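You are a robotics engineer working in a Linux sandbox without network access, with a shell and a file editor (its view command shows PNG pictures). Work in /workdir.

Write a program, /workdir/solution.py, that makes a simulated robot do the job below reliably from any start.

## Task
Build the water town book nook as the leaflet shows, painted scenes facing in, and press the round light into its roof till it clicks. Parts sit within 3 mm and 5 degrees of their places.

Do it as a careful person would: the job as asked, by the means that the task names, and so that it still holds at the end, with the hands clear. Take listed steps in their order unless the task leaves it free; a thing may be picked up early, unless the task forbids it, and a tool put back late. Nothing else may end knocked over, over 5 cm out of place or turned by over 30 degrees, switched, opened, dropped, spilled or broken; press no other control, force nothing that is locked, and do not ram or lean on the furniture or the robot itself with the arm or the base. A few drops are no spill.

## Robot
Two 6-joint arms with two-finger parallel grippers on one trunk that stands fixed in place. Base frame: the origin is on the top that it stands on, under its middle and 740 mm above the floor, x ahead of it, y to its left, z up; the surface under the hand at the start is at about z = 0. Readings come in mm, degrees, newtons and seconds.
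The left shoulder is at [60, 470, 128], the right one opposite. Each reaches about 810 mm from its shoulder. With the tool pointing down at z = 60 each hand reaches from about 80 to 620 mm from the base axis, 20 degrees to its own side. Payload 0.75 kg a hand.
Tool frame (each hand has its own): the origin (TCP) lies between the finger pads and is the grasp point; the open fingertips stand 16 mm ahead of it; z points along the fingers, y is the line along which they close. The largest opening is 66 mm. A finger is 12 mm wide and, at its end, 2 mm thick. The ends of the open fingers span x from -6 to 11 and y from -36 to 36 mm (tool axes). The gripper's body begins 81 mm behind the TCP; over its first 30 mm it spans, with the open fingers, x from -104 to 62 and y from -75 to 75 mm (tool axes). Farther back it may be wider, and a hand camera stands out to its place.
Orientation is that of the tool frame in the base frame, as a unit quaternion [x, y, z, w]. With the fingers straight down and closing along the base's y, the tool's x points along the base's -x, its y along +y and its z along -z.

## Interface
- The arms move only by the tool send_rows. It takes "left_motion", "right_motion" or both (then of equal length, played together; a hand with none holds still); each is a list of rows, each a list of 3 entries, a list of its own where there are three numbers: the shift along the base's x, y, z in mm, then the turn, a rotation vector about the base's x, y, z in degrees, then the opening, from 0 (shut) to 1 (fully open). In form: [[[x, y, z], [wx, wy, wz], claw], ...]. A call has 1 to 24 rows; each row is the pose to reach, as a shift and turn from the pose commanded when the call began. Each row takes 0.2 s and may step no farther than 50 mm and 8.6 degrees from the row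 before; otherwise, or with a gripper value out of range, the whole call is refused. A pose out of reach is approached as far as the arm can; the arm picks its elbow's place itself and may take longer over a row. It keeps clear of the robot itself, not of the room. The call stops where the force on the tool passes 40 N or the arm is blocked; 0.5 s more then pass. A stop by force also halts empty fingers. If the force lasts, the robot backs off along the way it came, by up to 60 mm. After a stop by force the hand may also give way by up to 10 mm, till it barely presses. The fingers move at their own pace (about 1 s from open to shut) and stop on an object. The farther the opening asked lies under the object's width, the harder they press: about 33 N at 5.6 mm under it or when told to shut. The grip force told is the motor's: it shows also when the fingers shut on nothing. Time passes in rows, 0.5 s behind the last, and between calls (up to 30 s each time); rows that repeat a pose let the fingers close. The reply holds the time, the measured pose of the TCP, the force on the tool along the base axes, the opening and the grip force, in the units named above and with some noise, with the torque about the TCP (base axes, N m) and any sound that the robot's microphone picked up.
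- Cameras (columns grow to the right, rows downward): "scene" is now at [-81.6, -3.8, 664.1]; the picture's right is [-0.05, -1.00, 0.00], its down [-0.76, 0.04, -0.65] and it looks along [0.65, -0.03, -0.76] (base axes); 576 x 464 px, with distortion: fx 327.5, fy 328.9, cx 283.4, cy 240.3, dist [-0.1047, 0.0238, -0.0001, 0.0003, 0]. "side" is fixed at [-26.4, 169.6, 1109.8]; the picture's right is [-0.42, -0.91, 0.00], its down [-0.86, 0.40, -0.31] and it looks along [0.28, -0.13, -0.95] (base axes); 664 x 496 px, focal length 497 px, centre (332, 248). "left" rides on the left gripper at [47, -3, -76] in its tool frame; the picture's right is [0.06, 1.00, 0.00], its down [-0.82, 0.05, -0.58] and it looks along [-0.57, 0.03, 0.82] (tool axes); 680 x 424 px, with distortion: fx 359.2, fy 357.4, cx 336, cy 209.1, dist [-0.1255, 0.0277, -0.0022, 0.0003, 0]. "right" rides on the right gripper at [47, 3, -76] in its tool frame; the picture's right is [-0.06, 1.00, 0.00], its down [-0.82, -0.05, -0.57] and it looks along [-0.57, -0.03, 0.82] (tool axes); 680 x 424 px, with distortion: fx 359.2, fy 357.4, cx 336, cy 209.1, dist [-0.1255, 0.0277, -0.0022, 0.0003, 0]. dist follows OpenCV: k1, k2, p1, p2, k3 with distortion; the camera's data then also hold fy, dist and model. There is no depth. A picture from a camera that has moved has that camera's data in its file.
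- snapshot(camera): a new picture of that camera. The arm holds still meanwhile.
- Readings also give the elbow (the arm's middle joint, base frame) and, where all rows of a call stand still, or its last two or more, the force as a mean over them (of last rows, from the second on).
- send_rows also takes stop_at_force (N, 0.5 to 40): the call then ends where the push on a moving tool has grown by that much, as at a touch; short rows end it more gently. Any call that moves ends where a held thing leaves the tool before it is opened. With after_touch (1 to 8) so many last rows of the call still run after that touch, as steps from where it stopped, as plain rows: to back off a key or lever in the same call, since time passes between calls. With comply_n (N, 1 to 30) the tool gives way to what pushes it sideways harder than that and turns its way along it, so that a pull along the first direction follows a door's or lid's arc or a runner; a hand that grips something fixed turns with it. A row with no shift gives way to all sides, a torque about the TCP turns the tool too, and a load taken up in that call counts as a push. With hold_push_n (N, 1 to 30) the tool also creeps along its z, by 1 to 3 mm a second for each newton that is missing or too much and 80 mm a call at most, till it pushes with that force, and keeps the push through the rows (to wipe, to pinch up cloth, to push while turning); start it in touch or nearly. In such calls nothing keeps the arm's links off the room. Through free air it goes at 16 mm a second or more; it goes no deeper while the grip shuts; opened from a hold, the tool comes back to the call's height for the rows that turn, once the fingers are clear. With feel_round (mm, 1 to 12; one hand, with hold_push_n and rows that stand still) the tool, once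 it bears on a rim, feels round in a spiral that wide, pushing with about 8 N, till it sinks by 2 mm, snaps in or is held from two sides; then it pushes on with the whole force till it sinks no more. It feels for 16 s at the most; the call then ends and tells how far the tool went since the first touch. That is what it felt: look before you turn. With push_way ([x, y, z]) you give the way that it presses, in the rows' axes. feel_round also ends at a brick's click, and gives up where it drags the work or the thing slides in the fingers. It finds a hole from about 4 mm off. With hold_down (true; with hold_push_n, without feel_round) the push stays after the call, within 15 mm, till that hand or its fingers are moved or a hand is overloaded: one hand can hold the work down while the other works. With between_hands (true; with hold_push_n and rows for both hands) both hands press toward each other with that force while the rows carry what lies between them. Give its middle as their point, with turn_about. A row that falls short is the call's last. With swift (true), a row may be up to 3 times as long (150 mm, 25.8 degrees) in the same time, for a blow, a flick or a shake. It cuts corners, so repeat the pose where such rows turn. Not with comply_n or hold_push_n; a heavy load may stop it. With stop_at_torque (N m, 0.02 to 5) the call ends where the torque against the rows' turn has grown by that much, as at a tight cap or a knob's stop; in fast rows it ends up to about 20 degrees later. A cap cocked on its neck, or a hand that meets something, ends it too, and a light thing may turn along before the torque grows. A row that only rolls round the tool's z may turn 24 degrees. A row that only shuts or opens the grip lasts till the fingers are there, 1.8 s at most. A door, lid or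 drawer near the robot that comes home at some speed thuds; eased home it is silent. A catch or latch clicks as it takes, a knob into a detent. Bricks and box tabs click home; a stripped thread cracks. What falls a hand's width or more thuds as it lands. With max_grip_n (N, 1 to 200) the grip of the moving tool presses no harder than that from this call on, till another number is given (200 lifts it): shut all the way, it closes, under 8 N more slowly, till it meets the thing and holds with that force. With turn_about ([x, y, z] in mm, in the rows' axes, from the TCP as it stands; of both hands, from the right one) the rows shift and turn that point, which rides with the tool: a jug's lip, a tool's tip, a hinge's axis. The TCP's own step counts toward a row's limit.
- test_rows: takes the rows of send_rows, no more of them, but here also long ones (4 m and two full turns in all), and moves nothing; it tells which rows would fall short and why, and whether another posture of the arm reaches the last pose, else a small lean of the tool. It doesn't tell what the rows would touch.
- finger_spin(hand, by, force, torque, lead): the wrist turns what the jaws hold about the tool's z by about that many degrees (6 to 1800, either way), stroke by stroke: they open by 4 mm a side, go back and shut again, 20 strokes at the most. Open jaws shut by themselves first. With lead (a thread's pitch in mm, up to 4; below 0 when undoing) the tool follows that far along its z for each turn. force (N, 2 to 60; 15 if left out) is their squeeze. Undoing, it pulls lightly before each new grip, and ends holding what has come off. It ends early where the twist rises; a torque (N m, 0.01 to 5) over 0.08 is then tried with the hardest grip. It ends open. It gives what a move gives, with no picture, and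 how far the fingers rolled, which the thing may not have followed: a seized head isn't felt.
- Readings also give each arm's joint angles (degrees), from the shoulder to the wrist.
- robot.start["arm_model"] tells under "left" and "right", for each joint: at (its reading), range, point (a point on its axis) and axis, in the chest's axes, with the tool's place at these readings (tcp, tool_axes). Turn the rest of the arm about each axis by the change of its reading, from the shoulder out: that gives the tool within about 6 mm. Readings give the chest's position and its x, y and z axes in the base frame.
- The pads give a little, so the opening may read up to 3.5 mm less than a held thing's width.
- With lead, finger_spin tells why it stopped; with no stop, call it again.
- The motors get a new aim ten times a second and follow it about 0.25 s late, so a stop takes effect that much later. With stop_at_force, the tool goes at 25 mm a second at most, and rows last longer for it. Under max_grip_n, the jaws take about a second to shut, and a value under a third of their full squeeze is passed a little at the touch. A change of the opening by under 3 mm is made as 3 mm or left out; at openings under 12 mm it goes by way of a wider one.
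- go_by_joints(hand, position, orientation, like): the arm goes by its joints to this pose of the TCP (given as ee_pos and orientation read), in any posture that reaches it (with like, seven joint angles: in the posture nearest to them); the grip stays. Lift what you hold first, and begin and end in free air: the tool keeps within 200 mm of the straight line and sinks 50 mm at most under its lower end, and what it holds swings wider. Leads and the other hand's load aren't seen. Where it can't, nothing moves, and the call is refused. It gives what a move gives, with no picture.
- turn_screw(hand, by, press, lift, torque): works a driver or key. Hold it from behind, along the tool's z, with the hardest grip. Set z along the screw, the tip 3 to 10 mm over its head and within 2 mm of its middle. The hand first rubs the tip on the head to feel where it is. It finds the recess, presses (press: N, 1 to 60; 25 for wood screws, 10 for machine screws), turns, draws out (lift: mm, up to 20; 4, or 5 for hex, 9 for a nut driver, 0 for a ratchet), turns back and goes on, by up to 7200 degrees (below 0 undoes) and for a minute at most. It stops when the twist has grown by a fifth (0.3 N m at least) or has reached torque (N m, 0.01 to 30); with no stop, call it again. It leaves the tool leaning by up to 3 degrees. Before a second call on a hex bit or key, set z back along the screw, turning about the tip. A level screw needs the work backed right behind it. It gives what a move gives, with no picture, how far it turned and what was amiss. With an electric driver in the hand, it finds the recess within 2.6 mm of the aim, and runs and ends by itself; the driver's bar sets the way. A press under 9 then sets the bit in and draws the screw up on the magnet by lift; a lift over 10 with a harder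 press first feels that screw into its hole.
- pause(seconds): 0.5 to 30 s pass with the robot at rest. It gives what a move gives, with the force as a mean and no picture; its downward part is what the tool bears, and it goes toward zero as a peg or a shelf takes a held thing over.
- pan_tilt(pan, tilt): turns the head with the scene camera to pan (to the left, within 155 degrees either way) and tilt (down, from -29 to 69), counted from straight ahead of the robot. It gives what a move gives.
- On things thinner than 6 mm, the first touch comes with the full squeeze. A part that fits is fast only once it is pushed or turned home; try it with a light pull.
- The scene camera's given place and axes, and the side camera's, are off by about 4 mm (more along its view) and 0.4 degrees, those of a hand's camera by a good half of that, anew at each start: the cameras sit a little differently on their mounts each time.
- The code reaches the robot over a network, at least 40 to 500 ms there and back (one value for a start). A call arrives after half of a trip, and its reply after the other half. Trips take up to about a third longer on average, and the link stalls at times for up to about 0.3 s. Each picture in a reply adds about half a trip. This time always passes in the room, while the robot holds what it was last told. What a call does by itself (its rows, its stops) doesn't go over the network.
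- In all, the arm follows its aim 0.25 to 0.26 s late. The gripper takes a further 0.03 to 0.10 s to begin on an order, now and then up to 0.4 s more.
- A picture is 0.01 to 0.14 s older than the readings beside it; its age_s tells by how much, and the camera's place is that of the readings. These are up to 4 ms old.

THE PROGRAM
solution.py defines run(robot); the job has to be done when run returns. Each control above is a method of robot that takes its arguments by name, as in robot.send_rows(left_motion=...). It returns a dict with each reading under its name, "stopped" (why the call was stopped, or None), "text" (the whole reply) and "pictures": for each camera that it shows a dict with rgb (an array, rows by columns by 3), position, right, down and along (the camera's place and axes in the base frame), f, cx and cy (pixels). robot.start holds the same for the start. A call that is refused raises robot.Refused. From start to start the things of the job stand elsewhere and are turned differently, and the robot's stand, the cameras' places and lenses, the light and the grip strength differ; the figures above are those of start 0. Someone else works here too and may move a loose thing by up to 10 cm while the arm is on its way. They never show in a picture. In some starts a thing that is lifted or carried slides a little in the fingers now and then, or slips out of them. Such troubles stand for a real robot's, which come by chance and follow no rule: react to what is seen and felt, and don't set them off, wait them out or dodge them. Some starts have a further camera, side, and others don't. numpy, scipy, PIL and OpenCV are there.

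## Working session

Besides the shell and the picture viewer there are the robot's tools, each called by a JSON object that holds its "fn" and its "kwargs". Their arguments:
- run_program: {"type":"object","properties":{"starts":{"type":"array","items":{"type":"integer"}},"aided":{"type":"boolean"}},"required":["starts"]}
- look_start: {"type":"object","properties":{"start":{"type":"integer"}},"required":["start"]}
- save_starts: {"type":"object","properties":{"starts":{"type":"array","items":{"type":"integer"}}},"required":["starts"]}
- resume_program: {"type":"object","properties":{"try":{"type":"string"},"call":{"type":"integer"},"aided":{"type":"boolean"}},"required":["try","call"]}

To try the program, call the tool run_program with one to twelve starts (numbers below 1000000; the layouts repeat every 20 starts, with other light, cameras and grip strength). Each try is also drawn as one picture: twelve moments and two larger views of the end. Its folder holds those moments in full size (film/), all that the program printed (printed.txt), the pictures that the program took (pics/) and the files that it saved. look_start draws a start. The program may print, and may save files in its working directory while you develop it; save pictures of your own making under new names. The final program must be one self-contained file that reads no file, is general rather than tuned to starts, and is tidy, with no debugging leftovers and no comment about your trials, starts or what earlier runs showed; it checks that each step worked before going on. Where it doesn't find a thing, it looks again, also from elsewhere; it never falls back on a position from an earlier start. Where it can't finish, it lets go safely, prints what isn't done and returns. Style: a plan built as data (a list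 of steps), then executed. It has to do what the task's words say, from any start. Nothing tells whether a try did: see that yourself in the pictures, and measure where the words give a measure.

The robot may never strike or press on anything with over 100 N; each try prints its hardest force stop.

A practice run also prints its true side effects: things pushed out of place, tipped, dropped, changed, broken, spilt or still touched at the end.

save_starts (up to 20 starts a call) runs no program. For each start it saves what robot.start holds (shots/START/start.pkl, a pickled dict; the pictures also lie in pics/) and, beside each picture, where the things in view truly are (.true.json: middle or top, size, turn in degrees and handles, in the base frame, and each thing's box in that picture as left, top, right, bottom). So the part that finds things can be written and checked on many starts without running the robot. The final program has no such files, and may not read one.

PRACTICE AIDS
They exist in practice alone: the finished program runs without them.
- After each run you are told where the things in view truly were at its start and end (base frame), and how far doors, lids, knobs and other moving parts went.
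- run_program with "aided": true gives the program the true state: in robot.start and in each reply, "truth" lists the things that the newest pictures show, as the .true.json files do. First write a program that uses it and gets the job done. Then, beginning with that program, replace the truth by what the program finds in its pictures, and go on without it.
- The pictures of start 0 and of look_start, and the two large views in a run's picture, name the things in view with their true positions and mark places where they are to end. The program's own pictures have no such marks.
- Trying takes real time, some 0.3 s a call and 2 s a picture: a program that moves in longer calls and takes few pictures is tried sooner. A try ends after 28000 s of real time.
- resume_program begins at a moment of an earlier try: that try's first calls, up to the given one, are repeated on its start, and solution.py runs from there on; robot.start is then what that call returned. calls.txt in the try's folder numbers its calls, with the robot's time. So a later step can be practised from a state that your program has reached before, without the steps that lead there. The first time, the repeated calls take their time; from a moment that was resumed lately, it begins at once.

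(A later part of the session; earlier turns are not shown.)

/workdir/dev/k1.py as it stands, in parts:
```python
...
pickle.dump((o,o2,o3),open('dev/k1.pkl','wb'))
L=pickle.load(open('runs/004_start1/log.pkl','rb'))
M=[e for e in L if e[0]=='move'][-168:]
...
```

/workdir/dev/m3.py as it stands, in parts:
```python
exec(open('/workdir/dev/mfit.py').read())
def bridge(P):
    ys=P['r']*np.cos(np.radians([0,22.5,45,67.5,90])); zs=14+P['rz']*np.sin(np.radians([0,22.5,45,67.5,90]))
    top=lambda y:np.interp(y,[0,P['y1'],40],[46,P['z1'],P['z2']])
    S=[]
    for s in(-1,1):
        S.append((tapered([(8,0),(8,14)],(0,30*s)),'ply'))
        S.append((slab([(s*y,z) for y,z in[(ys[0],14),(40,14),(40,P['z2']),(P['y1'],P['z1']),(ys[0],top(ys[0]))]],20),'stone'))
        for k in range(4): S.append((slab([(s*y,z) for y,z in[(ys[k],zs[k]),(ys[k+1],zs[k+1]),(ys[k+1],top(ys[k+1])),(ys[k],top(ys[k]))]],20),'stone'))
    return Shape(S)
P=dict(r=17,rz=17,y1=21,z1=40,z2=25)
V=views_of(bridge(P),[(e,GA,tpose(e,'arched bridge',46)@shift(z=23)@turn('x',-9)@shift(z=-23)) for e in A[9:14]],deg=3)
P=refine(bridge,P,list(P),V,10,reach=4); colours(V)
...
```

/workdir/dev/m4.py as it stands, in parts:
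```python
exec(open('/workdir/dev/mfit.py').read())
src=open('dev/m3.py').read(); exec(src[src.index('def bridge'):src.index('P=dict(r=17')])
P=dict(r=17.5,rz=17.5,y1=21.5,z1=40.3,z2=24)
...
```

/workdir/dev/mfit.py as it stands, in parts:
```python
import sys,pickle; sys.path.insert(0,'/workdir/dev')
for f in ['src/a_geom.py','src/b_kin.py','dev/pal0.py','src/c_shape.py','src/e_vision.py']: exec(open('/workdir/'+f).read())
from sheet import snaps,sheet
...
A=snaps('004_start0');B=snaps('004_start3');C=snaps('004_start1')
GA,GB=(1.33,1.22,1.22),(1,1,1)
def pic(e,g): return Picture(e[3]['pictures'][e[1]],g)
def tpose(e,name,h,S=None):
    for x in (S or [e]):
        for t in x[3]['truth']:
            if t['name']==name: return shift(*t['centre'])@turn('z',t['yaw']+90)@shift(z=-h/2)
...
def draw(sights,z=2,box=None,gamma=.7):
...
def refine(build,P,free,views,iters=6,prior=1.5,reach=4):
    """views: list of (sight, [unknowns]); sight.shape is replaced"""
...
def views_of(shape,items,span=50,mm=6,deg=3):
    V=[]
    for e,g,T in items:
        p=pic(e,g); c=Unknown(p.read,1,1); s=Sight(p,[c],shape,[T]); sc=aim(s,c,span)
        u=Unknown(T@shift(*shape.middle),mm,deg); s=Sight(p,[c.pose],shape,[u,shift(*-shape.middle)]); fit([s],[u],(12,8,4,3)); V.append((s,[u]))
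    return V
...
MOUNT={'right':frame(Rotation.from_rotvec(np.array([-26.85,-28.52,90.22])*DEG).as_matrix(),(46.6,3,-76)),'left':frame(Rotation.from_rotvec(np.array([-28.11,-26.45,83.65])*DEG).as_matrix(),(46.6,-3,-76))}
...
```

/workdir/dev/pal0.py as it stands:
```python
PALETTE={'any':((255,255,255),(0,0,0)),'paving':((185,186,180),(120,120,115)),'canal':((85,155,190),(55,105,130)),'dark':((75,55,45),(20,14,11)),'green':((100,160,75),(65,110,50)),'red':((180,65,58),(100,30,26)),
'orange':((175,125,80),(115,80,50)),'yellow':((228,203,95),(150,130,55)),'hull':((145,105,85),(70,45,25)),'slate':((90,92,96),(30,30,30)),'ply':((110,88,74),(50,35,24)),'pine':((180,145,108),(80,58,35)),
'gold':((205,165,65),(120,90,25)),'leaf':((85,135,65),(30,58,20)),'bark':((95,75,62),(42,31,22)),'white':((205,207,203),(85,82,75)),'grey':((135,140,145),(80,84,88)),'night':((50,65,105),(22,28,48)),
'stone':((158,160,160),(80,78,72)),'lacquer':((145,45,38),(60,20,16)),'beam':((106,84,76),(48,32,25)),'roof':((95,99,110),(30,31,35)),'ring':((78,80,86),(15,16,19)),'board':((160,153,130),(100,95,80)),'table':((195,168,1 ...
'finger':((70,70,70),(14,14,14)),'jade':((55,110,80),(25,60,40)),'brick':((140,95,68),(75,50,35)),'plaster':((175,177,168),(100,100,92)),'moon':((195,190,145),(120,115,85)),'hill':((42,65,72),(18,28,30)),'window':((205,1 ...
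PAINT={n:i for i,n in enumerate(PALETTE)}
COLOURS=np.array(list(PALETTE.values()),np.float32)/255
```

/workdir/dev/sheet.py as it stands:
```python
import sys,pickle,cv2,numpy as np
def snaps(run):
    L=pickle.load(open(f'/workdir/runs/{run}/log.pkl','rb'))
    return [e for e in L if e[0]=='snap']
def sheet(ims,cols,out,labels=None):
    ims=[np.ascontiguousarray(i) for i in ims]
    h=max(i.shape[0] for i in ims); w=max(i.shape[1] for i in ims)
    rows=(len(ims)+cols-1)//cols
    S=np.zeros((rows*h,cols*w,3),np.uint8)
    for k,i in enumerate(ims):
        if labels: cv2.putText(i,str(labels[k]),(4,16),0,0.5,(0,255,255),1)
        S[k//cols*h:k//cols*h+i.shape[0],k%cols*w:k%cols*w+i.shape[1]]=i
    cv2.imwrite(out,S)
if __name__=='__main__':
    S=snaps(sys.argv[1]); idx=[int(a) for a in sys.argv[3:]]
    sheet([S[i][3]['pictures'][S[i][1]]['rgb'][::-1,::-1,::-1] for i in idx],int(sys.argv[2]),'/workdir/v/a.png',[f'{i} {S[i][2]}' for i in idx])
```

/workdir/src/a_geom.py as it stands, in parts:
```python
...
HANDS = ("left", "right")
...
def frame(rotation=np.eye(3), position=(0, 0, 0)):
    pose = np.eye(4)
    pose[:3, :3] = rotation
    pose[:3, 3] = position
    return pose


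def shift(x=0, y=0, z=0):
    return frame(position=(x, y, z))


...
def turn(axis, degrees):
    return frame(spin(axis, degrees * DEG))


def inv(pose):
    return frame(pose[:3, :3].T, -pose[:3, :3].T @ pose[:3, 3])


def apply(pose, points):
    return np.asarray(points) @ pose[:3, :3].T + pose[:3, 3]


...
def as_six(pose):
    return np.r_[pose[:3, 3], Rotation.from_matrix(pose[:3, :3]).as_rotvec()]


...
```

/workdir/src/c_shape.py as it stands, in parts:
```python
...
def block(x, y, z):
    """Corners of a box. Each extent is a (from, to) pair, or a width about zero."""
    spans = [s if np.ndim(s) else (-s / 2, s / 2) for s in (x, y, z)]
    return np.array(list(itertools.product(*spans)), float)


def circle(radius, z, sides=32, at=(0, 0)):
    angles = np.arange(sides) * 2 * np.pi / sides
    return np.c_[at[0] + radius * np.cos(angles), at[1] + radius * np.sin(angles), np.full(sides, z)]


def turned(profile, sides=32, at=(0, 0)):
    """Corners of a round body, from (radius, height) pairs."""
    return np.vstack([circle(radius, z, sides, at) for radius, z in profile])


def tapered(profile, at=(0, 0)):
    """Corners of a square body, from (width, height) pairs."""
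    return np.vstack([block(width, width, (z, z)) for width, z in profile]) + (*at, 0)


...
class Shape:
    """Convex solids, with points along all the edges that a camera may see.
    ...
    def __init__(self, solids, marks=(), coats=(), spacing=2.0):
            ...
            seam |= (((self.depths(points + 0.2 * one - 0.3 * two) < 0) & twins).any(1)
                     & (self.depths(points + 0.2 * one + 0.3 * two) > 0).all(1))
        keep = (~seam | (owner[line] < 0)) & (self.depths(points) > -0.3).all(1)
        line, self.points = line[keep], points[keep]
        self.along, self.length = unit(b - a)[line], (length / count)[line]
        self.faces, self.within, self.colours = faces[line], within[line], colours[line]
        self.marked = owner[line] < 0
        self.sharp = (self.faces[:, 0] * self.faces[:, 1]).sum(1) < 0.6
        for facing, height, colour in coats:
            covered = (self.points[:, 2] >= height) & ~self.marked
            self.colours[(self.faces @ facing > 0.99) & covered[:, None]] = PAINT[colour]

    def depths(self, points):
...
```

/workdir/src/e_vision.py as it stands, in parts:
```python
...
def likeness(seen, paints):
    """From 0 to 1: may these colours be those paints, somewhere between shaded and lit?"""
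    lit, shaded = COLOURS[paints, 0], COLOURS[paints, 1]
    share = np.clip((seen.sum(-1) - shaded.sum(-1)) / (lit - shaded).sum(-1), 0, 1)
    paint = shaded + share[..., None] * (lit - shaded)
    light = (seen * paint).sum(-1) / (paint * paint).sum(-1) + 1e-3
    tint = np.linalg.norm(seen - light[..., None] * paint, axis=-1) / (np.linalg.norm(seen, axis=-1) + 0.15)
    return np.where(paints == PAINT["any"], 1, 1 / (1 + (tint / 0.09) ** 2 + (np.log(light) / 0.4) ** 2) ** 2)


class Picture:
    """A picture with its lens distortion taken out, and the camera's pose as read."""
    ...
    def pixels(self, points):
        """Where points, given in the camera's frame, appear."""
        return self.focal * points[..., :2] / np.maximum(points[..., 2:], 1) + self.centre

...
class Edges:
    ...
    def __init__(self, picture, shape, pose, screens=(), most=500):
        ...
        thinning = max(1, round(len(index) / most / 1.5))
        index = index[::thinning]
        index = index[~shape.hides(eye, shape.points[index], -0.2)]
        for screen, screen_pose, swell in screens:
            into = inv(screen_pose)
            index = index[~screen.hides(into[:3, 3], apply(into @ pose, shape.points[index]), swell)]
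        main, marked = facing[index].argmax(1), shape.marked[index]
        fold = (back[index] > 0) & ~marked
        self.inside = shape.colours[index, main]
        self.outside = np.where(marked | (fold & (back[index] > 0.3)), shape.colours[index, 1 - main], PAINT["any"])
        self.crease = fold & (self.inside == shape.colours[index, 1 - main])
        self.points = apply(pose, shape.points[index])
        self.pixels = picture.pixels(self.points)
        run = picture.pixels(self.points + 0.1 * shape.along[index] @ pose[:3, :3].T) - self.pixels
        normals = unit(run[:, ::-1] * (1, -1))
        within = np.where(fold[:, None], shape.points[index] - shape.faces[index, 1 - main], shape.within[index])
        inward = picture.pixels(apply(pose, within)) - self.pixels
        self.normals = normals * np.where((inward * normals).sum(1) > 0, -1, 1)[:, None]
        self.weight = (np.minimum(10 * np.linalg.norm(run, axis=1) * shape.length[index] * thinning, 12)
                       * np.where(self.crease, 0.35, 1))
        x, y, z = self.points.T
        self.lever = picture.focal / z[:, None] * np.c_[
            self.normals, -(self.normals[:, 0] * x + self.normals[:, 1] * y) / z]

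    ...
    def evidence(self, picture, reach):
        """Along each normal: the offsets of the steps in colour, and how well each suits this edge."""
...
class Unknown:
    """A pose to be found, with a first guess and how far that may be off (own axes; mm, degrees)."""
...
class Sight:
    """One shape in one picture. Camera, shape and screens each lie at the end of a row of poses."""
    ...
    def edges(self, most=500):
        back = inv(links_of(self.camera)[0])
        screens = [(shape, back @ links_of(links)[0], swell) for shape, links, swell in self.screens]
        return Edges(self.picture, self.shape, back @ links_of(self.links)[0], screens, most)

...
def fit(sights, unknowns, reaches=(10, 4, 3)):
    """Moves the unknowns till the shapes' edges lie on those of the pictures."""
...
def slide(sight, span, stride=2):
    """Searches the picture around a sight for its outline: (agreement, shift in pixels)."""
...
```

View /workdir/v/b.png

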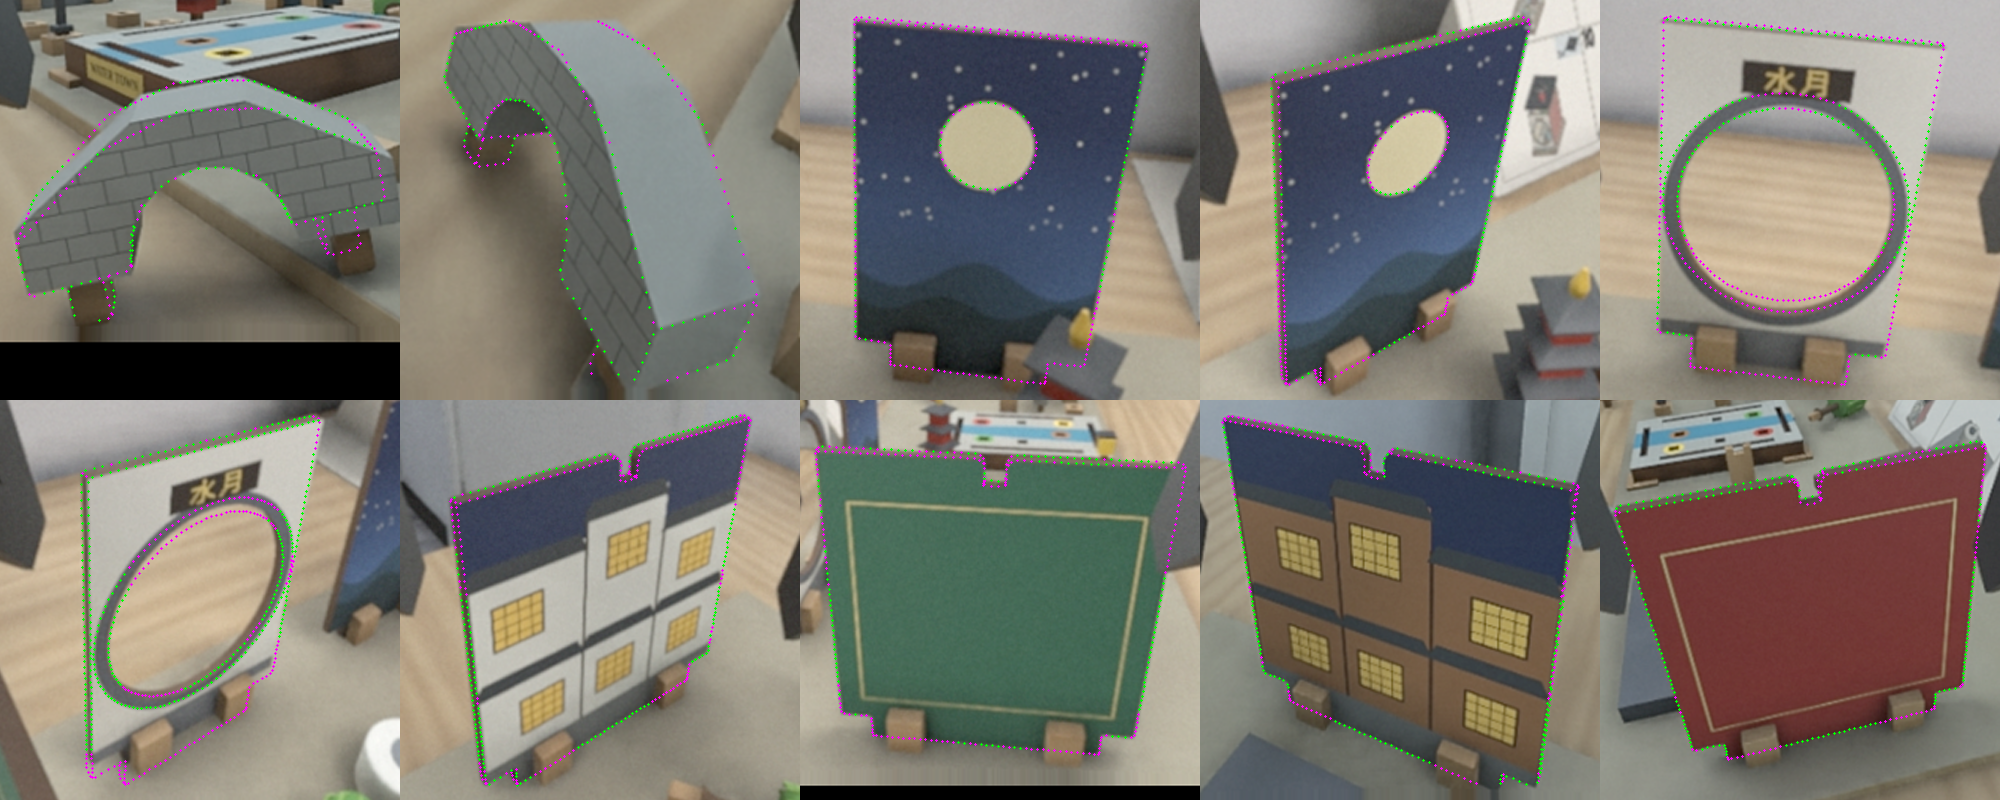

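```bash
cd /workdir && python - <<'E'
s=open('src/e_vision.py').read()
s=s.replace("light = (seen * paint).sum(-1) / (paint * paint).sum(-1) + 1e-3","light = (seen * paint).sum(-1) / (paint * paint).sum(-1) + 1e-3")
s=s.replace("""        self.inside = shape.colours[index, main]
        self.outside = np.where(marked | (fold & (back[index] > 0.3)), shape.colours[index, 1 - main], PAINT["any"])
        self.crease = fold & (self.inside == shape.colours[index, 1 - main])
        self.points = apply(pose, shape.points[index])
""","""        self.points = apply(pose, shape.points[index])
        broad = shape.widths[index] * facing[index] * picture.focal / self.points[:, 2:] > 4
        colours = np.where(broad, shape.colours[index], PAINT["any"])
        self.inside = np.choose(main, colours.T)
        self.outside = np.where(marked | fold, np.choose(1 - main, colours.T), PAINT["any"])
        self.crease = fold & (shape.colours[index, 0] == shape.colours[index, 1])
""")
open('src/e_vision.py','w').write(s)
s=open('src/c_shape.py').read()
s=s.replace("""        for facing, height, colour in coats:
""","""        self.widths = np.full(self.colours.shape, 1e6)
        for facing, height, colour in coats:
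""").replace("""            self.colours[(self.faces @ facing > 0.99) & covered[:, None]] = PAINT[colour]
""","""            coated = (self.faces @ facing > 0.99) & covered[:, None]
            self.colours[coated] = PAINT[colour]
            self.widths[coated[:, ::-1]] = np.ptp(self.corners @ facing)
""")
open('src/c_shape.py','w').write(s)
s=open('dev/pal0.py').read().replace("'any':((255,255,255),(0,0,0))","'any':((255,255,255),(9,9,9))")
open('dev/pal0.py','w').write(s)
E
cat > dev/m5.py <<'E'
exec(open('/workdir/dev/mfit.py').read())
src=open('dev/m3.py').read(); exec(src[src.index('def bridge'):src.index('P=dict(r=17')])
P=dict(r=17.5,rz=17.5,y1=21.5,z1=40.3,z2=25)
V=views_of(bridge(P),[(e,GA,tpose(e,'arched bridge',46)@shift(z=23)@turn('x',-9)@shift(z=-23)) for e in A[9:14]],deg=4,mm=14)
for s,us in V:
    for k in range(3): fit([s],us,(16,10,4))
P=refine(bridge,P,list(P),V,10,reach=6,prior=.7)
ims=[draw([V[i][0]],box=400) for i in(0,3,4)]
def tree(P):
    return Shape([(tapered([(8,0),(8,14)]),'pine'),(turned([(P['f'],14),(P['t0'],P['fz'])],16),'bark'),(turned([(P['t0'],P['fz']),(P['t1'],P['c0'])],16),'bark'),
      (turned([(P['r0'],P['c0']),(P['r1'],P['c1']),(P['r2'],P['c2']),(P['r3'],96)],24),'leaf')])
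P=dict(f=7.5,t0=4.6,fz=20,t1=4,c0=50,r0=18,r1=17,c1=76,r2=12.5,c2=90,r3=5)
sh=tree(P); V=[]
for e,g in [(e,GA) for e in A[28:31]]+[(e,GB) for e in B[16:20]]:
    c=tpose(e,'willow tree',0)[:3,3]; p=pic(e,g); best=(-1,)
    for a in range(0,360,8):
        T=shift(*c)@turn('z',a)@turn('y',90)@shift(z=-48); sc,d=slide(Sight(p,[p.read],sh,[T]),48,4)
        if sc>best[0]: best=(sc,a,T)
    print(best[:2],end=' ')
    vs=[views_of(sh,[(e,g,best[2]@turn('z',r))],mm=10,deg=(4,4,15))[0] for r in(0,22,45,67)]
    V.append(max(vs,key=lambda v:v[0].match))
P=refine(tree,P,list(P),V,10,reach=5); colours(V)
ims+=[draw([v[0]],box=400) for v in V]
sheet(ims,5,'v/b.png')
E
python dev/m5.py; python dev/sheet.py 004_start1 3 0 1 2 4 5 6
```

```text
r=17.90(0.07) rz=19.85(0.10) y1=13.19(0.22) z1=45.36(0.15) z2=27.74(0.09)
match [0.88 0.99 0.84 0.75 0.77]
(np.float64(0.5439511196825153), 32) (np.float64(0.46335196128840656), 32) (np.float64(0.5914470201357236), 32) (np.float64(0.5718840279752817), 304) (np.float64(0.4767718573804463), 304) (np.float64(0.46814352844160445), 296) (np.float64(0.40793797980583546), 296) f=7.99(0.08) t0=4.58(0.06) fz=19.18(0.26) t1=3.84(0.07) c0=48.90(0.12) r0=17.45(0.07) r1=17.30(0.07) c1=80.29(0.27) r2=11.58(0.40) c2=89.45(0.47) r3=4.52(0.36)
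match [0.77 0.59 0.66 0.66 0.6  0.59 0.6 ]
    pine [[134, 106, 81], [112, 88, 67], [107, 81, 56], [169, 134, 97], [103, 81, 58], [93, 69, 45], [94, 75, 56]]
    leaf [[65, 104, 51], [78, 122, 61], [67, 101, 49], [69, 101, 50], [73, 112, 53], [50, 73, 35], [66, 94, 48]]
    bark [[61, 48, 38], [57, 50, 40], [57, 53, 39], [71, 56, 43], [65, 56, 42], [39, 33, 23], [40, 35, 22]]
```

View /workdir/v/b.png

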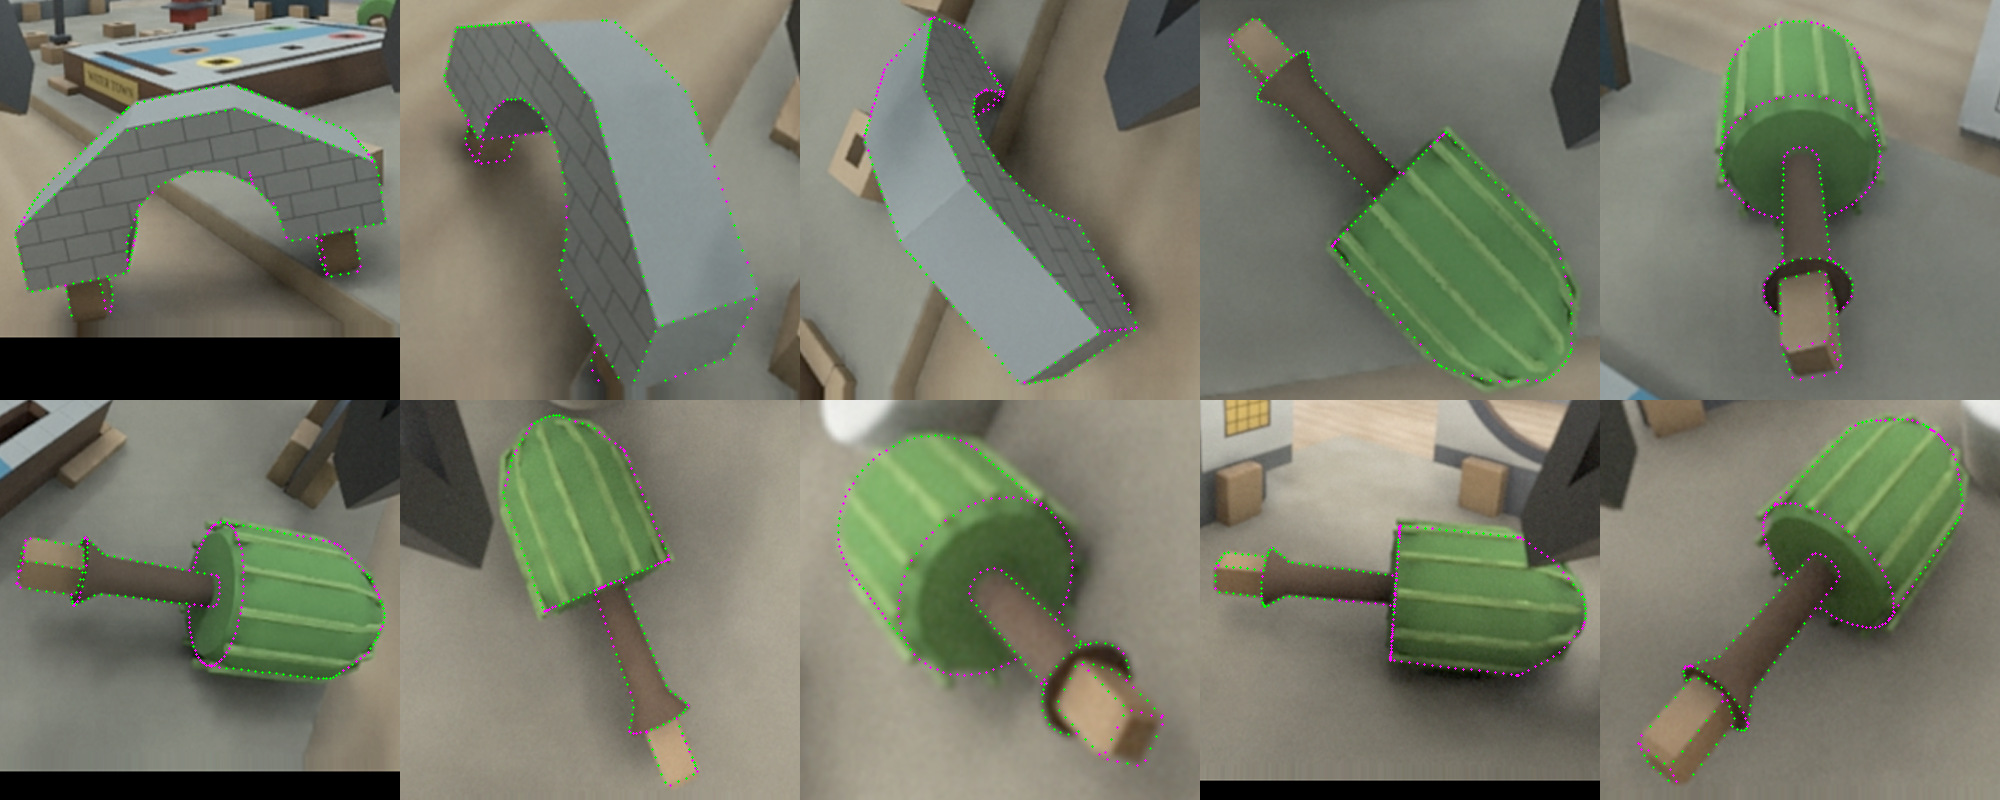

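View /workdir/v/a.png

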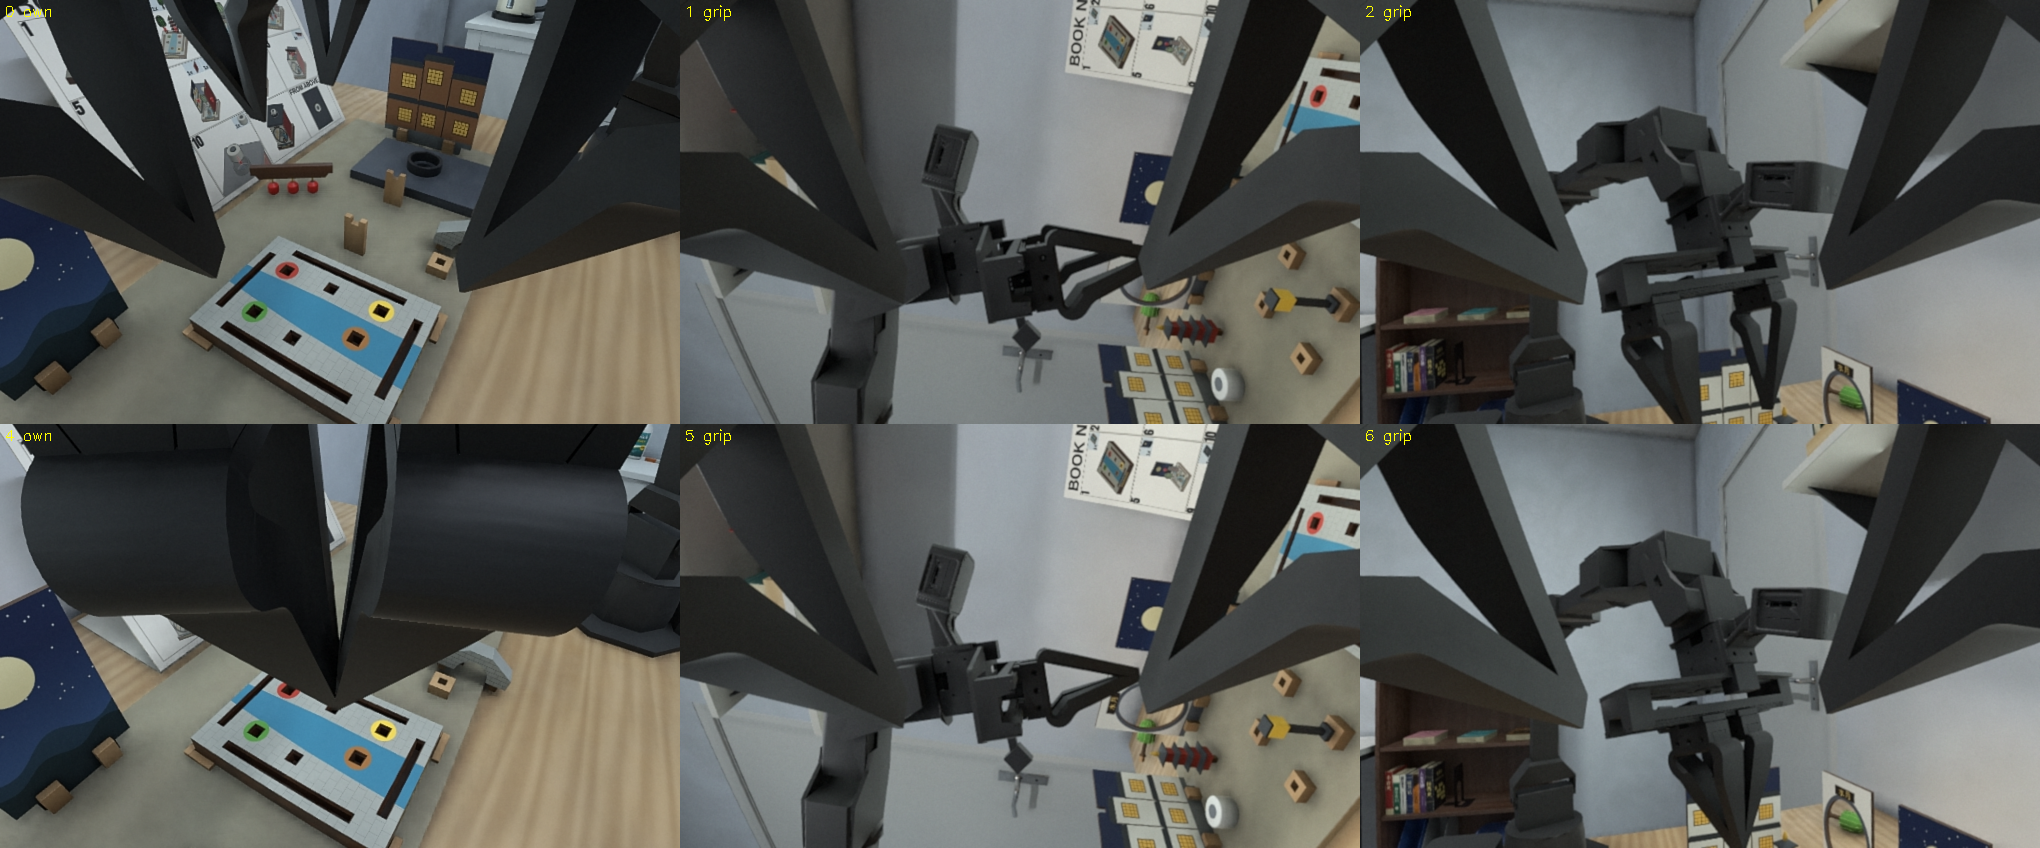

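```bash
cd /workdir && cat > dev/m6.py <<'E'
exec(open('/workdir/dev/mfit.py').read())
def fingers(P,w=66):
    S=[]
    for s in(-1,1):
        rows=[(16,P['a0'],P['b0'],P['i0'],P['i0']+P['t0']),(-40,P['a1'],P['b1'],P['i1'],P['o1'])]
        S.append((np.vstack([block((a,b),(s*(w/2+i),s*(w/2+o)),(z,z)) for z,a,b,i,o in rows]),'finger'))
    return Shape(S)
P=dict(a0=-4,b0=7,i0=0,t0=2,a1=-22,b1=26,i1=3,o1=22)
V=[]
for s in range(20):
    st=pickle.load(open(f'shots/{s}/start.pkl','rb'))
    for h in HANDS:
        p=Picture(st['pictures'][h]); u=Unknown(MOUNT[h],2,.25); V.append((Sight(p,[u],fingers(P),[np.eye(4)]),[u]))
for it in range(2):
    P=refine(fingers,P,[k for k in P],V,5,reach=14 if it==0 else 5,prior=3)
D=np.array([as_six(inv(u[0].guess)@u[0].pose) for _,u in V])*[1,1,1,57.3,57.3,57.3]
print(D[::2].mean(0),D[1::2].mean(0),D.std(0),np.sqrt(np.diag(V[0][1][0].spread))*[1,1,1,57.3,57.3,57.3])
sheet([draw([V[i][0]],box=660) for i in(0,3,10)],3,'v/b.png')
E
python dev/m6.py
```

```text
a0=-8.06(0.33) b0=2.93(0.32) i0=0.16(0.07) t0=4.70(0.24) a1=-25.00(0.45) b1=22.78(0.32) i1=4.00(0.18) o1=23.00(0.28)
match [0.27 0.34 0.44 0.26 0.19 0.38 0.2  0.43 0.39 0.39 0.33 0.33 0.25 0.38 0.21 0.4  0.26 0.39 0.24 0.23 0.36 0.24 0.36 0.39 0.38 0.39 0.22 0.28 0.36 0.37 0.47 0.37 0.19 0.43 0.38 0.24 0.35 0.4  0.36
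 0.35]
a0=-9.06(0.33) b0=1.93(0.32) i0=-0.23(0.07) t0=5.58(0.13) a1=-26.00(0.47) b1=21.78(0.33) i1=5.00(0.19) o1=24.00(0.29)
match [0.29 0.37 0.4  0.34 0.15 0.39 0.21 0.45 0.37 0.4  0.32 0.33 0.24 0.4  0.21 0.4  0.25 0.41 0.24 0.22 0.34 0.26 0.36 0.37 0.39 0.41 0.23 0.31 0.37 0.33 0.43 0.39 0.18 0.43 0.35 0.23 0.35 0.38 0.36
 0.37]
[-0.23  0.38  2.66 -0.99 -0.15 -0.19] [ 0.05  0.51  5.21 -1.19  0.09  0.19] [1.31 1.72 2.53 0.47 0.33 0.37] [0.14 0.09 0.05 0.07 0.08 0.03]
```

View /workdir/v/b.png

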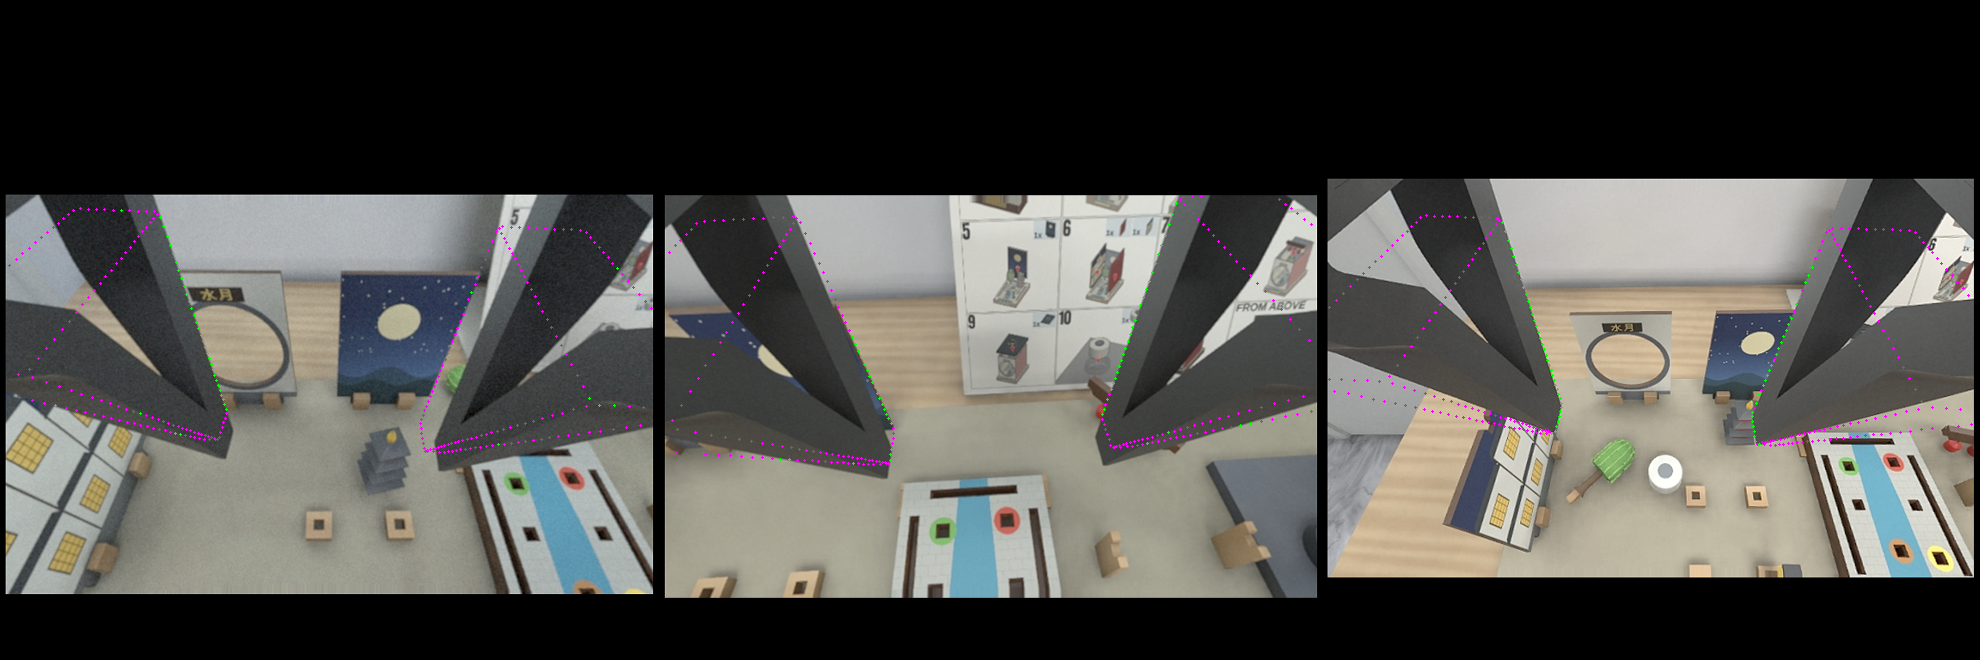

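```bash
cd /workdir && cat > dev/m6.py <<'E'
exec(open('/workdir/dev/mfit.py').read())
ST=[pickle.load(open(f'shots/{s}/start.pkl','rb')) for s in range(20)]
ims=[]
for h in HANDS:
    ps=[Picture(st['pictures'][h]) for st in ST]
    m=np.median([p.rgb for p in ps],0).astype(np.uint8); im=(255*(m/255.)**.6).astype(np.uint8)[:,:,::-1]
    im=cv2.resize(im,None,fx=1.3,fy=1.3); p=ps[0]
    for s in(-1,1):
      for z in range(16,-50,-10):
        for x in range(-30,31,10):
            u=p.pixels(apply(inv(MOUNT[h]),[(x,33*s,z)]))[0]*1.3
            if abs(u).max()<3000:
                cv2.circle(im,tuple(np.round(u).astype(int).tolist()),2,(0,0,255) if x==0 else (0,255,255) if z==16 else (255,255,0),-1)
    ims.append(im)
print([np.round(as_six(inv(frame(Rotation.from_quat(st[h+'_orientation']).as_matrix(),st[h+'_ee_pos']))@Picture(st['pictures'][h]).read)*[1,1,1,57.3,57.3,57.3],1).tolist() for st in ST[:4] for h in HANDS])
print([(st['pictures']['left']['f'],st['pictures']['left']['cx'],st['left_gripper_width']) for st in ST[:6]])
sheet(ims,2,'v/b.png')
E
python dev/m6.py
```

```text
[[46.5, -2.8, -75.8, -28.1, -26.5, 83.6], [46.2, 1.9, -75.6, -26.9, -28.5, 90.2], [47.2, -3.1, -76.1, -28.0, -26.6, 83.7], [47.8, 2.5, -76.1, -26.8, -28.6, 90.2], [46.6, -3.2, -76.0, -28.1, -26.6, 83.6], [46.8, 2.2, -75.5, -26.9, -28.7, 90.3], [47.5, -2.5, -75.8, -28.1, -26.4, 83.6], [46.5, 4.0, -76.0, -26.8, -28.5, 90.3]]
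[(359.2, 336.0, 66.0), (359.2, 336.0, 66.0), (359.2, 336.0, 66.0), (359.2, 336.0, 65.9), (359.2, 336.0, 66.1), (359.2, 336.0, 66.0)]
```

View /workdir/v/b.png

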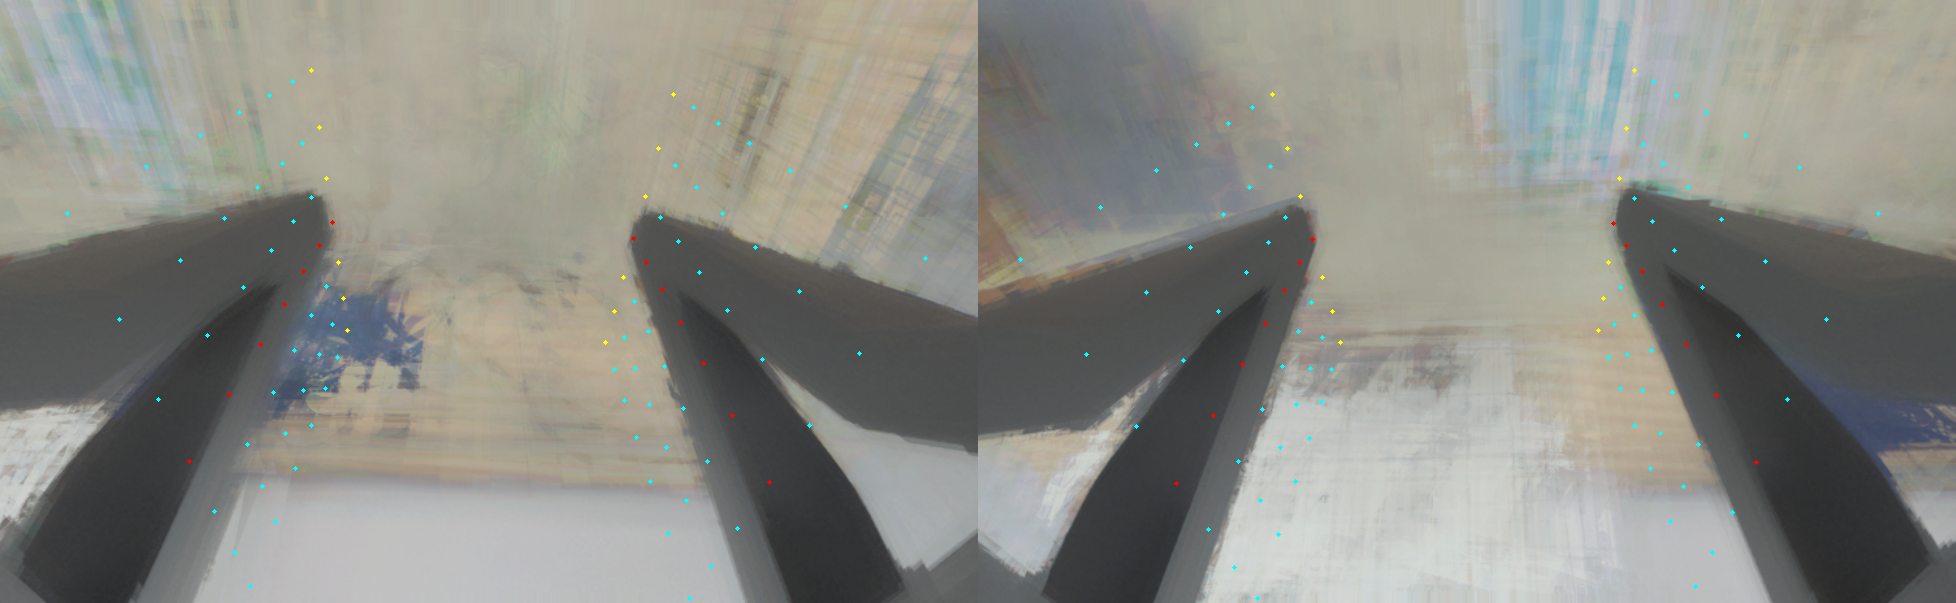

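```bash
cd /workdir && cat > dev/m6.py <<'E'
exec(open('/workdir/dev/mfit.py').read())
def fingers(P,w=66):
    S=[]
    for s in(-1,1):
        rows=[(P['z'],P['a0'],P['b0'],P['i0'],P['i0']+P['t0']),(-60,P['a1'],P['b1'],P['i1'],P['o1'])]
        S.append((np.vstack([block((a,b),(s*(w/2+i),s*(w/2+o)),(z,z)) for z,a,b,i,o in rows]),'finger'))
    sh=Shape(S); sh.sharp[:]=False; return sh
ST=[pickle.load(open(f'shots/{s}/start.pkl','rb')) for s in range(20)]
P=dict(z=15,a0=-2.5,b0=7.5,i0=0.3,t0=2,a1=-27,b1=35,i1=4,o1=26)
V=[]
for h in HANDS:
    d=dict(ST[0]['pictures'][h]); d['rgb']=np.median([st['pictures'][h]['rgb'] for st in ST],0).astype(np.uint8)
    u=Unknown(MOUNT[h],.05,.01); V.append((Sight(Picture(d),[u],fingers(P),[np.eye(4)]),[u]))
from scipy.optimize import least_squares
free=['z','a0','b0','i0','a1','b1']
for r in(30,20,10,5,5):
    obs=[]
    for s,_ in V:
        s.shape=fingers(P); e=s.edges(); o,st=e.evidence(s.picture,r); k=st[:,0]>.2
        obs.append(e.pixels[k]+o[k,:1]*e.normals[k])
    def res(x):
        sh=fingers({**P,**dict(zip(free,x))}); out=[]
        for (s,_),q in zip(V,obs):
            px=[s.picture.pixels(apply(inv(s.camera[0].pose),c)) for c in sh.solids]
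            eq=[ConvexHull(p).equations for p in px]
            out.append(np.min([(q@e[:,:2].T+e[:,2]).max(1) for e in eq],0))
        return np.concatenate(out)
    R=least_squares(res,[P[k] for k in free],loss='soft_l1',diff_step=1e-3); P.update(zip(free,R.x))
    print({k:round(float(v),2) for k,v in P.items()},np.median(np.abs(R.fun)))
for s,_ in V: s.shape=fingers(P)
ims=[draw([v[0]],box=500) for v in V]
V=[]
for st in ST:
    for h in HANDS:
        p=Picture(st['pictures'][h]); u=Unknown(MOUNT[h],2,.25); V.append((Sight(p,[u],fingers(P),[np.eye(4)]),[u])); fit([V[-1][0]],[u],(24,12,5,3))
print(np.array([v[0].match for v in V]))
D=np.array([as_six(inv(u[0].guess)@u[0].pose) for _,u in V])*[1,1,1,57.3,57.3,57.3]
print(D[::2].mean(0),D[1::2].mean(0),D.std(0),np.sqrt(np.diag(V[0][1][0].spread))*[1,1,1,57.3,57.3,57.3])
ims+=[draw([V[i][0]],box=500) for i in(0,3)]
sheet(ims,4,'v/b.png')
E
python dev/m6.py
```

```text
{'z': 41.49, 'a0': -15.84, 'b0': -3.19, 'i0': 9.11, 't0': 2.0, 'a1': -23.02, 'b1': 26.23, 'i1': 4.0, 'o1': 26.0} 1.687661718213521
{'z': 32.81, 'a0': -12.14, 'b0': 0.56, 'i0': 6.25, 't0': 2.0, 'a1': -22.88, 'b1': 25.6, 'i1': 4.0, 'o1': 26.0} 1.488036134963025
{'z': 37.83, 'a0': -14.26, 'b0': -1.52, 'i0': 7.89, 't0': 2.0, 'a1': -23.02, 'b1': 25.58, 'i1': 4.0, 'o1': 26.0} 1.6676731009888215
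{'z': 35.83, 'a0': -12.99, 'b0': -0.6, 'i0': 7.12, 't0': 2.0, 'a1': -23.07, 'b1': 25.51, 'i1': 4.0, 'o1': 26.0} 1.5197745334906188
{'z': 36.18, 'a0': -13.09, 'b0': -0.72, 'i0': 7.23, 't0': 2.0, 'a1': -23.21, 'b1': 25.45, 'i1': 4.0, 'o1': 26.0} 1.350629611943475
[0.93 0.93 0.98 0.9  0.87 0.93 0.87 0.92 0.75 0.95 0.83 0.93 0.88 0.95 0.87 0.91 0.93 0.91 0.9  0.9  0.92 0.97 0.92 0.98 0.95 0.9  0.9  0.86 0.87 0.91 0.98 0.98 0.77 0.96 0.94 0.95 0.92 0.87 0.93
 0.93]
[ 0.93 -0.82  1.42  0.08 -0.31 -0.14] [-0.83  0.04  0.71 -0.06  0.41  0.09] [1.44 1.28 2.73 0.32 0.46 0.24] [0.11 0.1  0.1  0.06 0.06 0.03]
```

View /workdir/v/b.png

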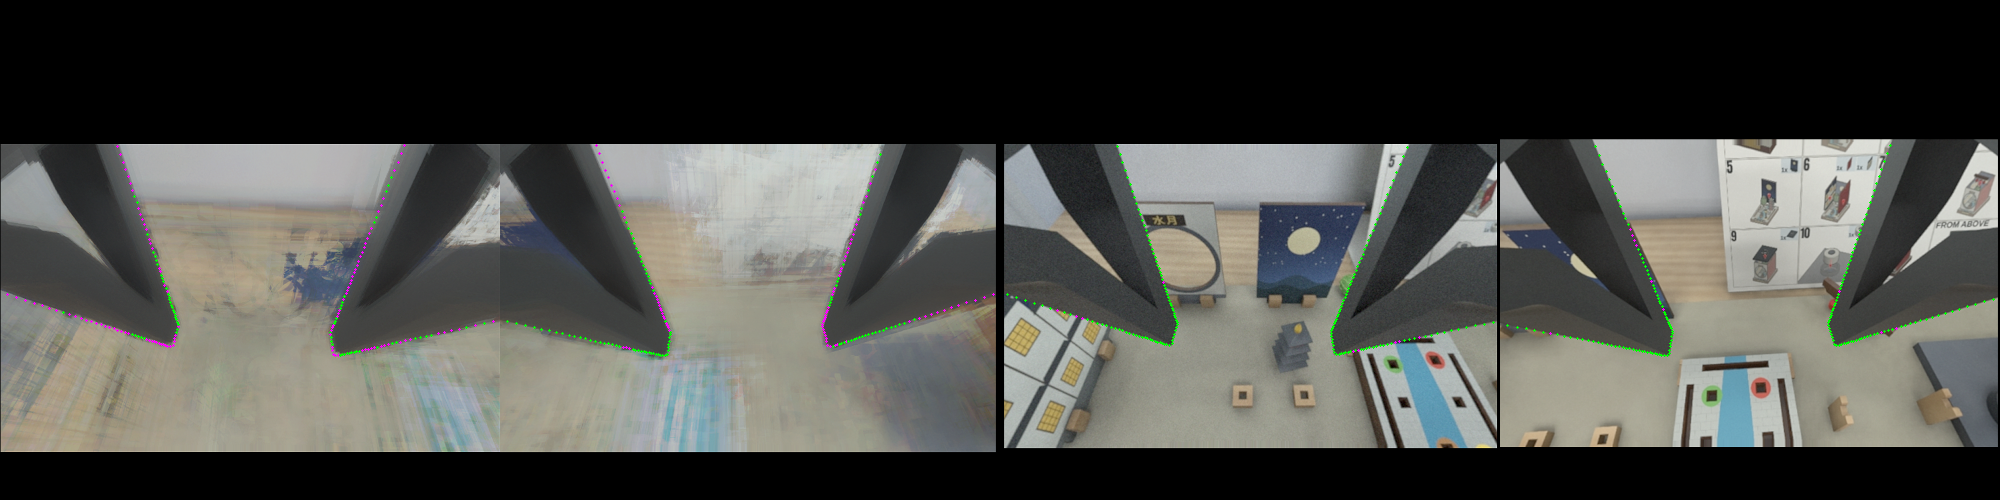

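```bash
cd /workdir && cat > dev/m7.py <<'E'
exec(open('/workdir/dev/mfit.py').read())
src=open('dev/m6.py').read(); exec(src[src.index('def fingers'):src.index('P=dict(z=15')])
P=dict(z=16,a0=-2.4,b0=7.8,i0=0,t0=2,a1=-23.2,b1=25.45,i1=4,o1=26)
V=[]
for st in ST:
    for h in HANDS:
        p=Picture(st['pictures'][h]); u=Unknown(MOUNT[h],2,.25); V.append((Sight(p,[u],fingers(P),[np.eye(4)]),[u])); fit([V[-1][0]],[u],(24,12,5,3))
P=refine(fingers,P,['a0','b0','i0','a1','b1','t0'],V,8,reach=3,prior=3)
D=np.array([as_six(inv(u[0].guess)@u[0].pose) for _,u in V])*[1,1,1,57.3,57.3,57.3]
print(D[::2].mean(0),D[1::2].mean(0),D.std(0))
def gripper(w):
    S=[]
    for s in(-1,1):
        rows=[(16,-2.4,7.8,0,2),(-52,-21,27,3,26),(-62,-24,27,3,26),(-81,-24,20,3,26)]
        S.append((np.vstack([block((a,b),(s*(w/2+i),s*(w/2+o)),(z,z)) for z,a,b,i,o in rows]),'finger'))
    S+=[(block((-26,26),150,(-115,-81)),'finger'),(block((-30,30),60,(-200,-115)),'finger'),(block((-104,-58),50,(-135,-81)),'finger'),(block((-70,-25),50,(-150,-115)),'finger'),(block((30,62),26,(-105,-68)),'finger')]
    return Shape(S,spacing=4)
L=pickle.load(open('runs/004_start1/log.pkl','rb'))
ims=[]
for i in(1,2,5,6):
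    e=C[i]; k=[j for j,x in enumerate(L) if x[0]=='snap'][i]
    m=[x for x in L[:k] if x[0]=='move'][-1][3]; T=frame(Rotation.from_quat(m['left_orientation']).as_matrix(),m['left_ee_pos'])
    V=views_of(gripper(m['left_gripper_width']),[(e,(1.1,1.1,1.1),T)],mm=8,deg=2)
    ims.append(draw([V[0][0]],box=500,gamma=.45))
sheet(ims,4,'v/b.png')
E
python dev/m7.py
```

```text
a0=1.60(0.36) b0=11.80(0.34) i0=-2.00(0.11) a1=-19.20(0.31) b1=29.45(0.32) t0=2.13(0.17)
match [0.35 0.31 0.74 0.33 0.34 0.43 0.34 0.5  0.6  0.45 0.57 0.62 0.35 0.36 0.38 0.31 0.39 0.46 0.46 0.37 0.58 0.53 0.4  0.4  0.59 0.36 0.34 0.38 0.39 0.58 0.73 0.8  0.5  0.52 0.59 0.54 0.58 0.42 0.43
 0.7 ]
[ 1.04 -5.23  2.95 -0.45 -0.15 -0.11] [-0.82 -4.69  2.91 -0.65  0.13  0.16] [1.9  1.26 3.01 0.43 0.59 0.37]
```

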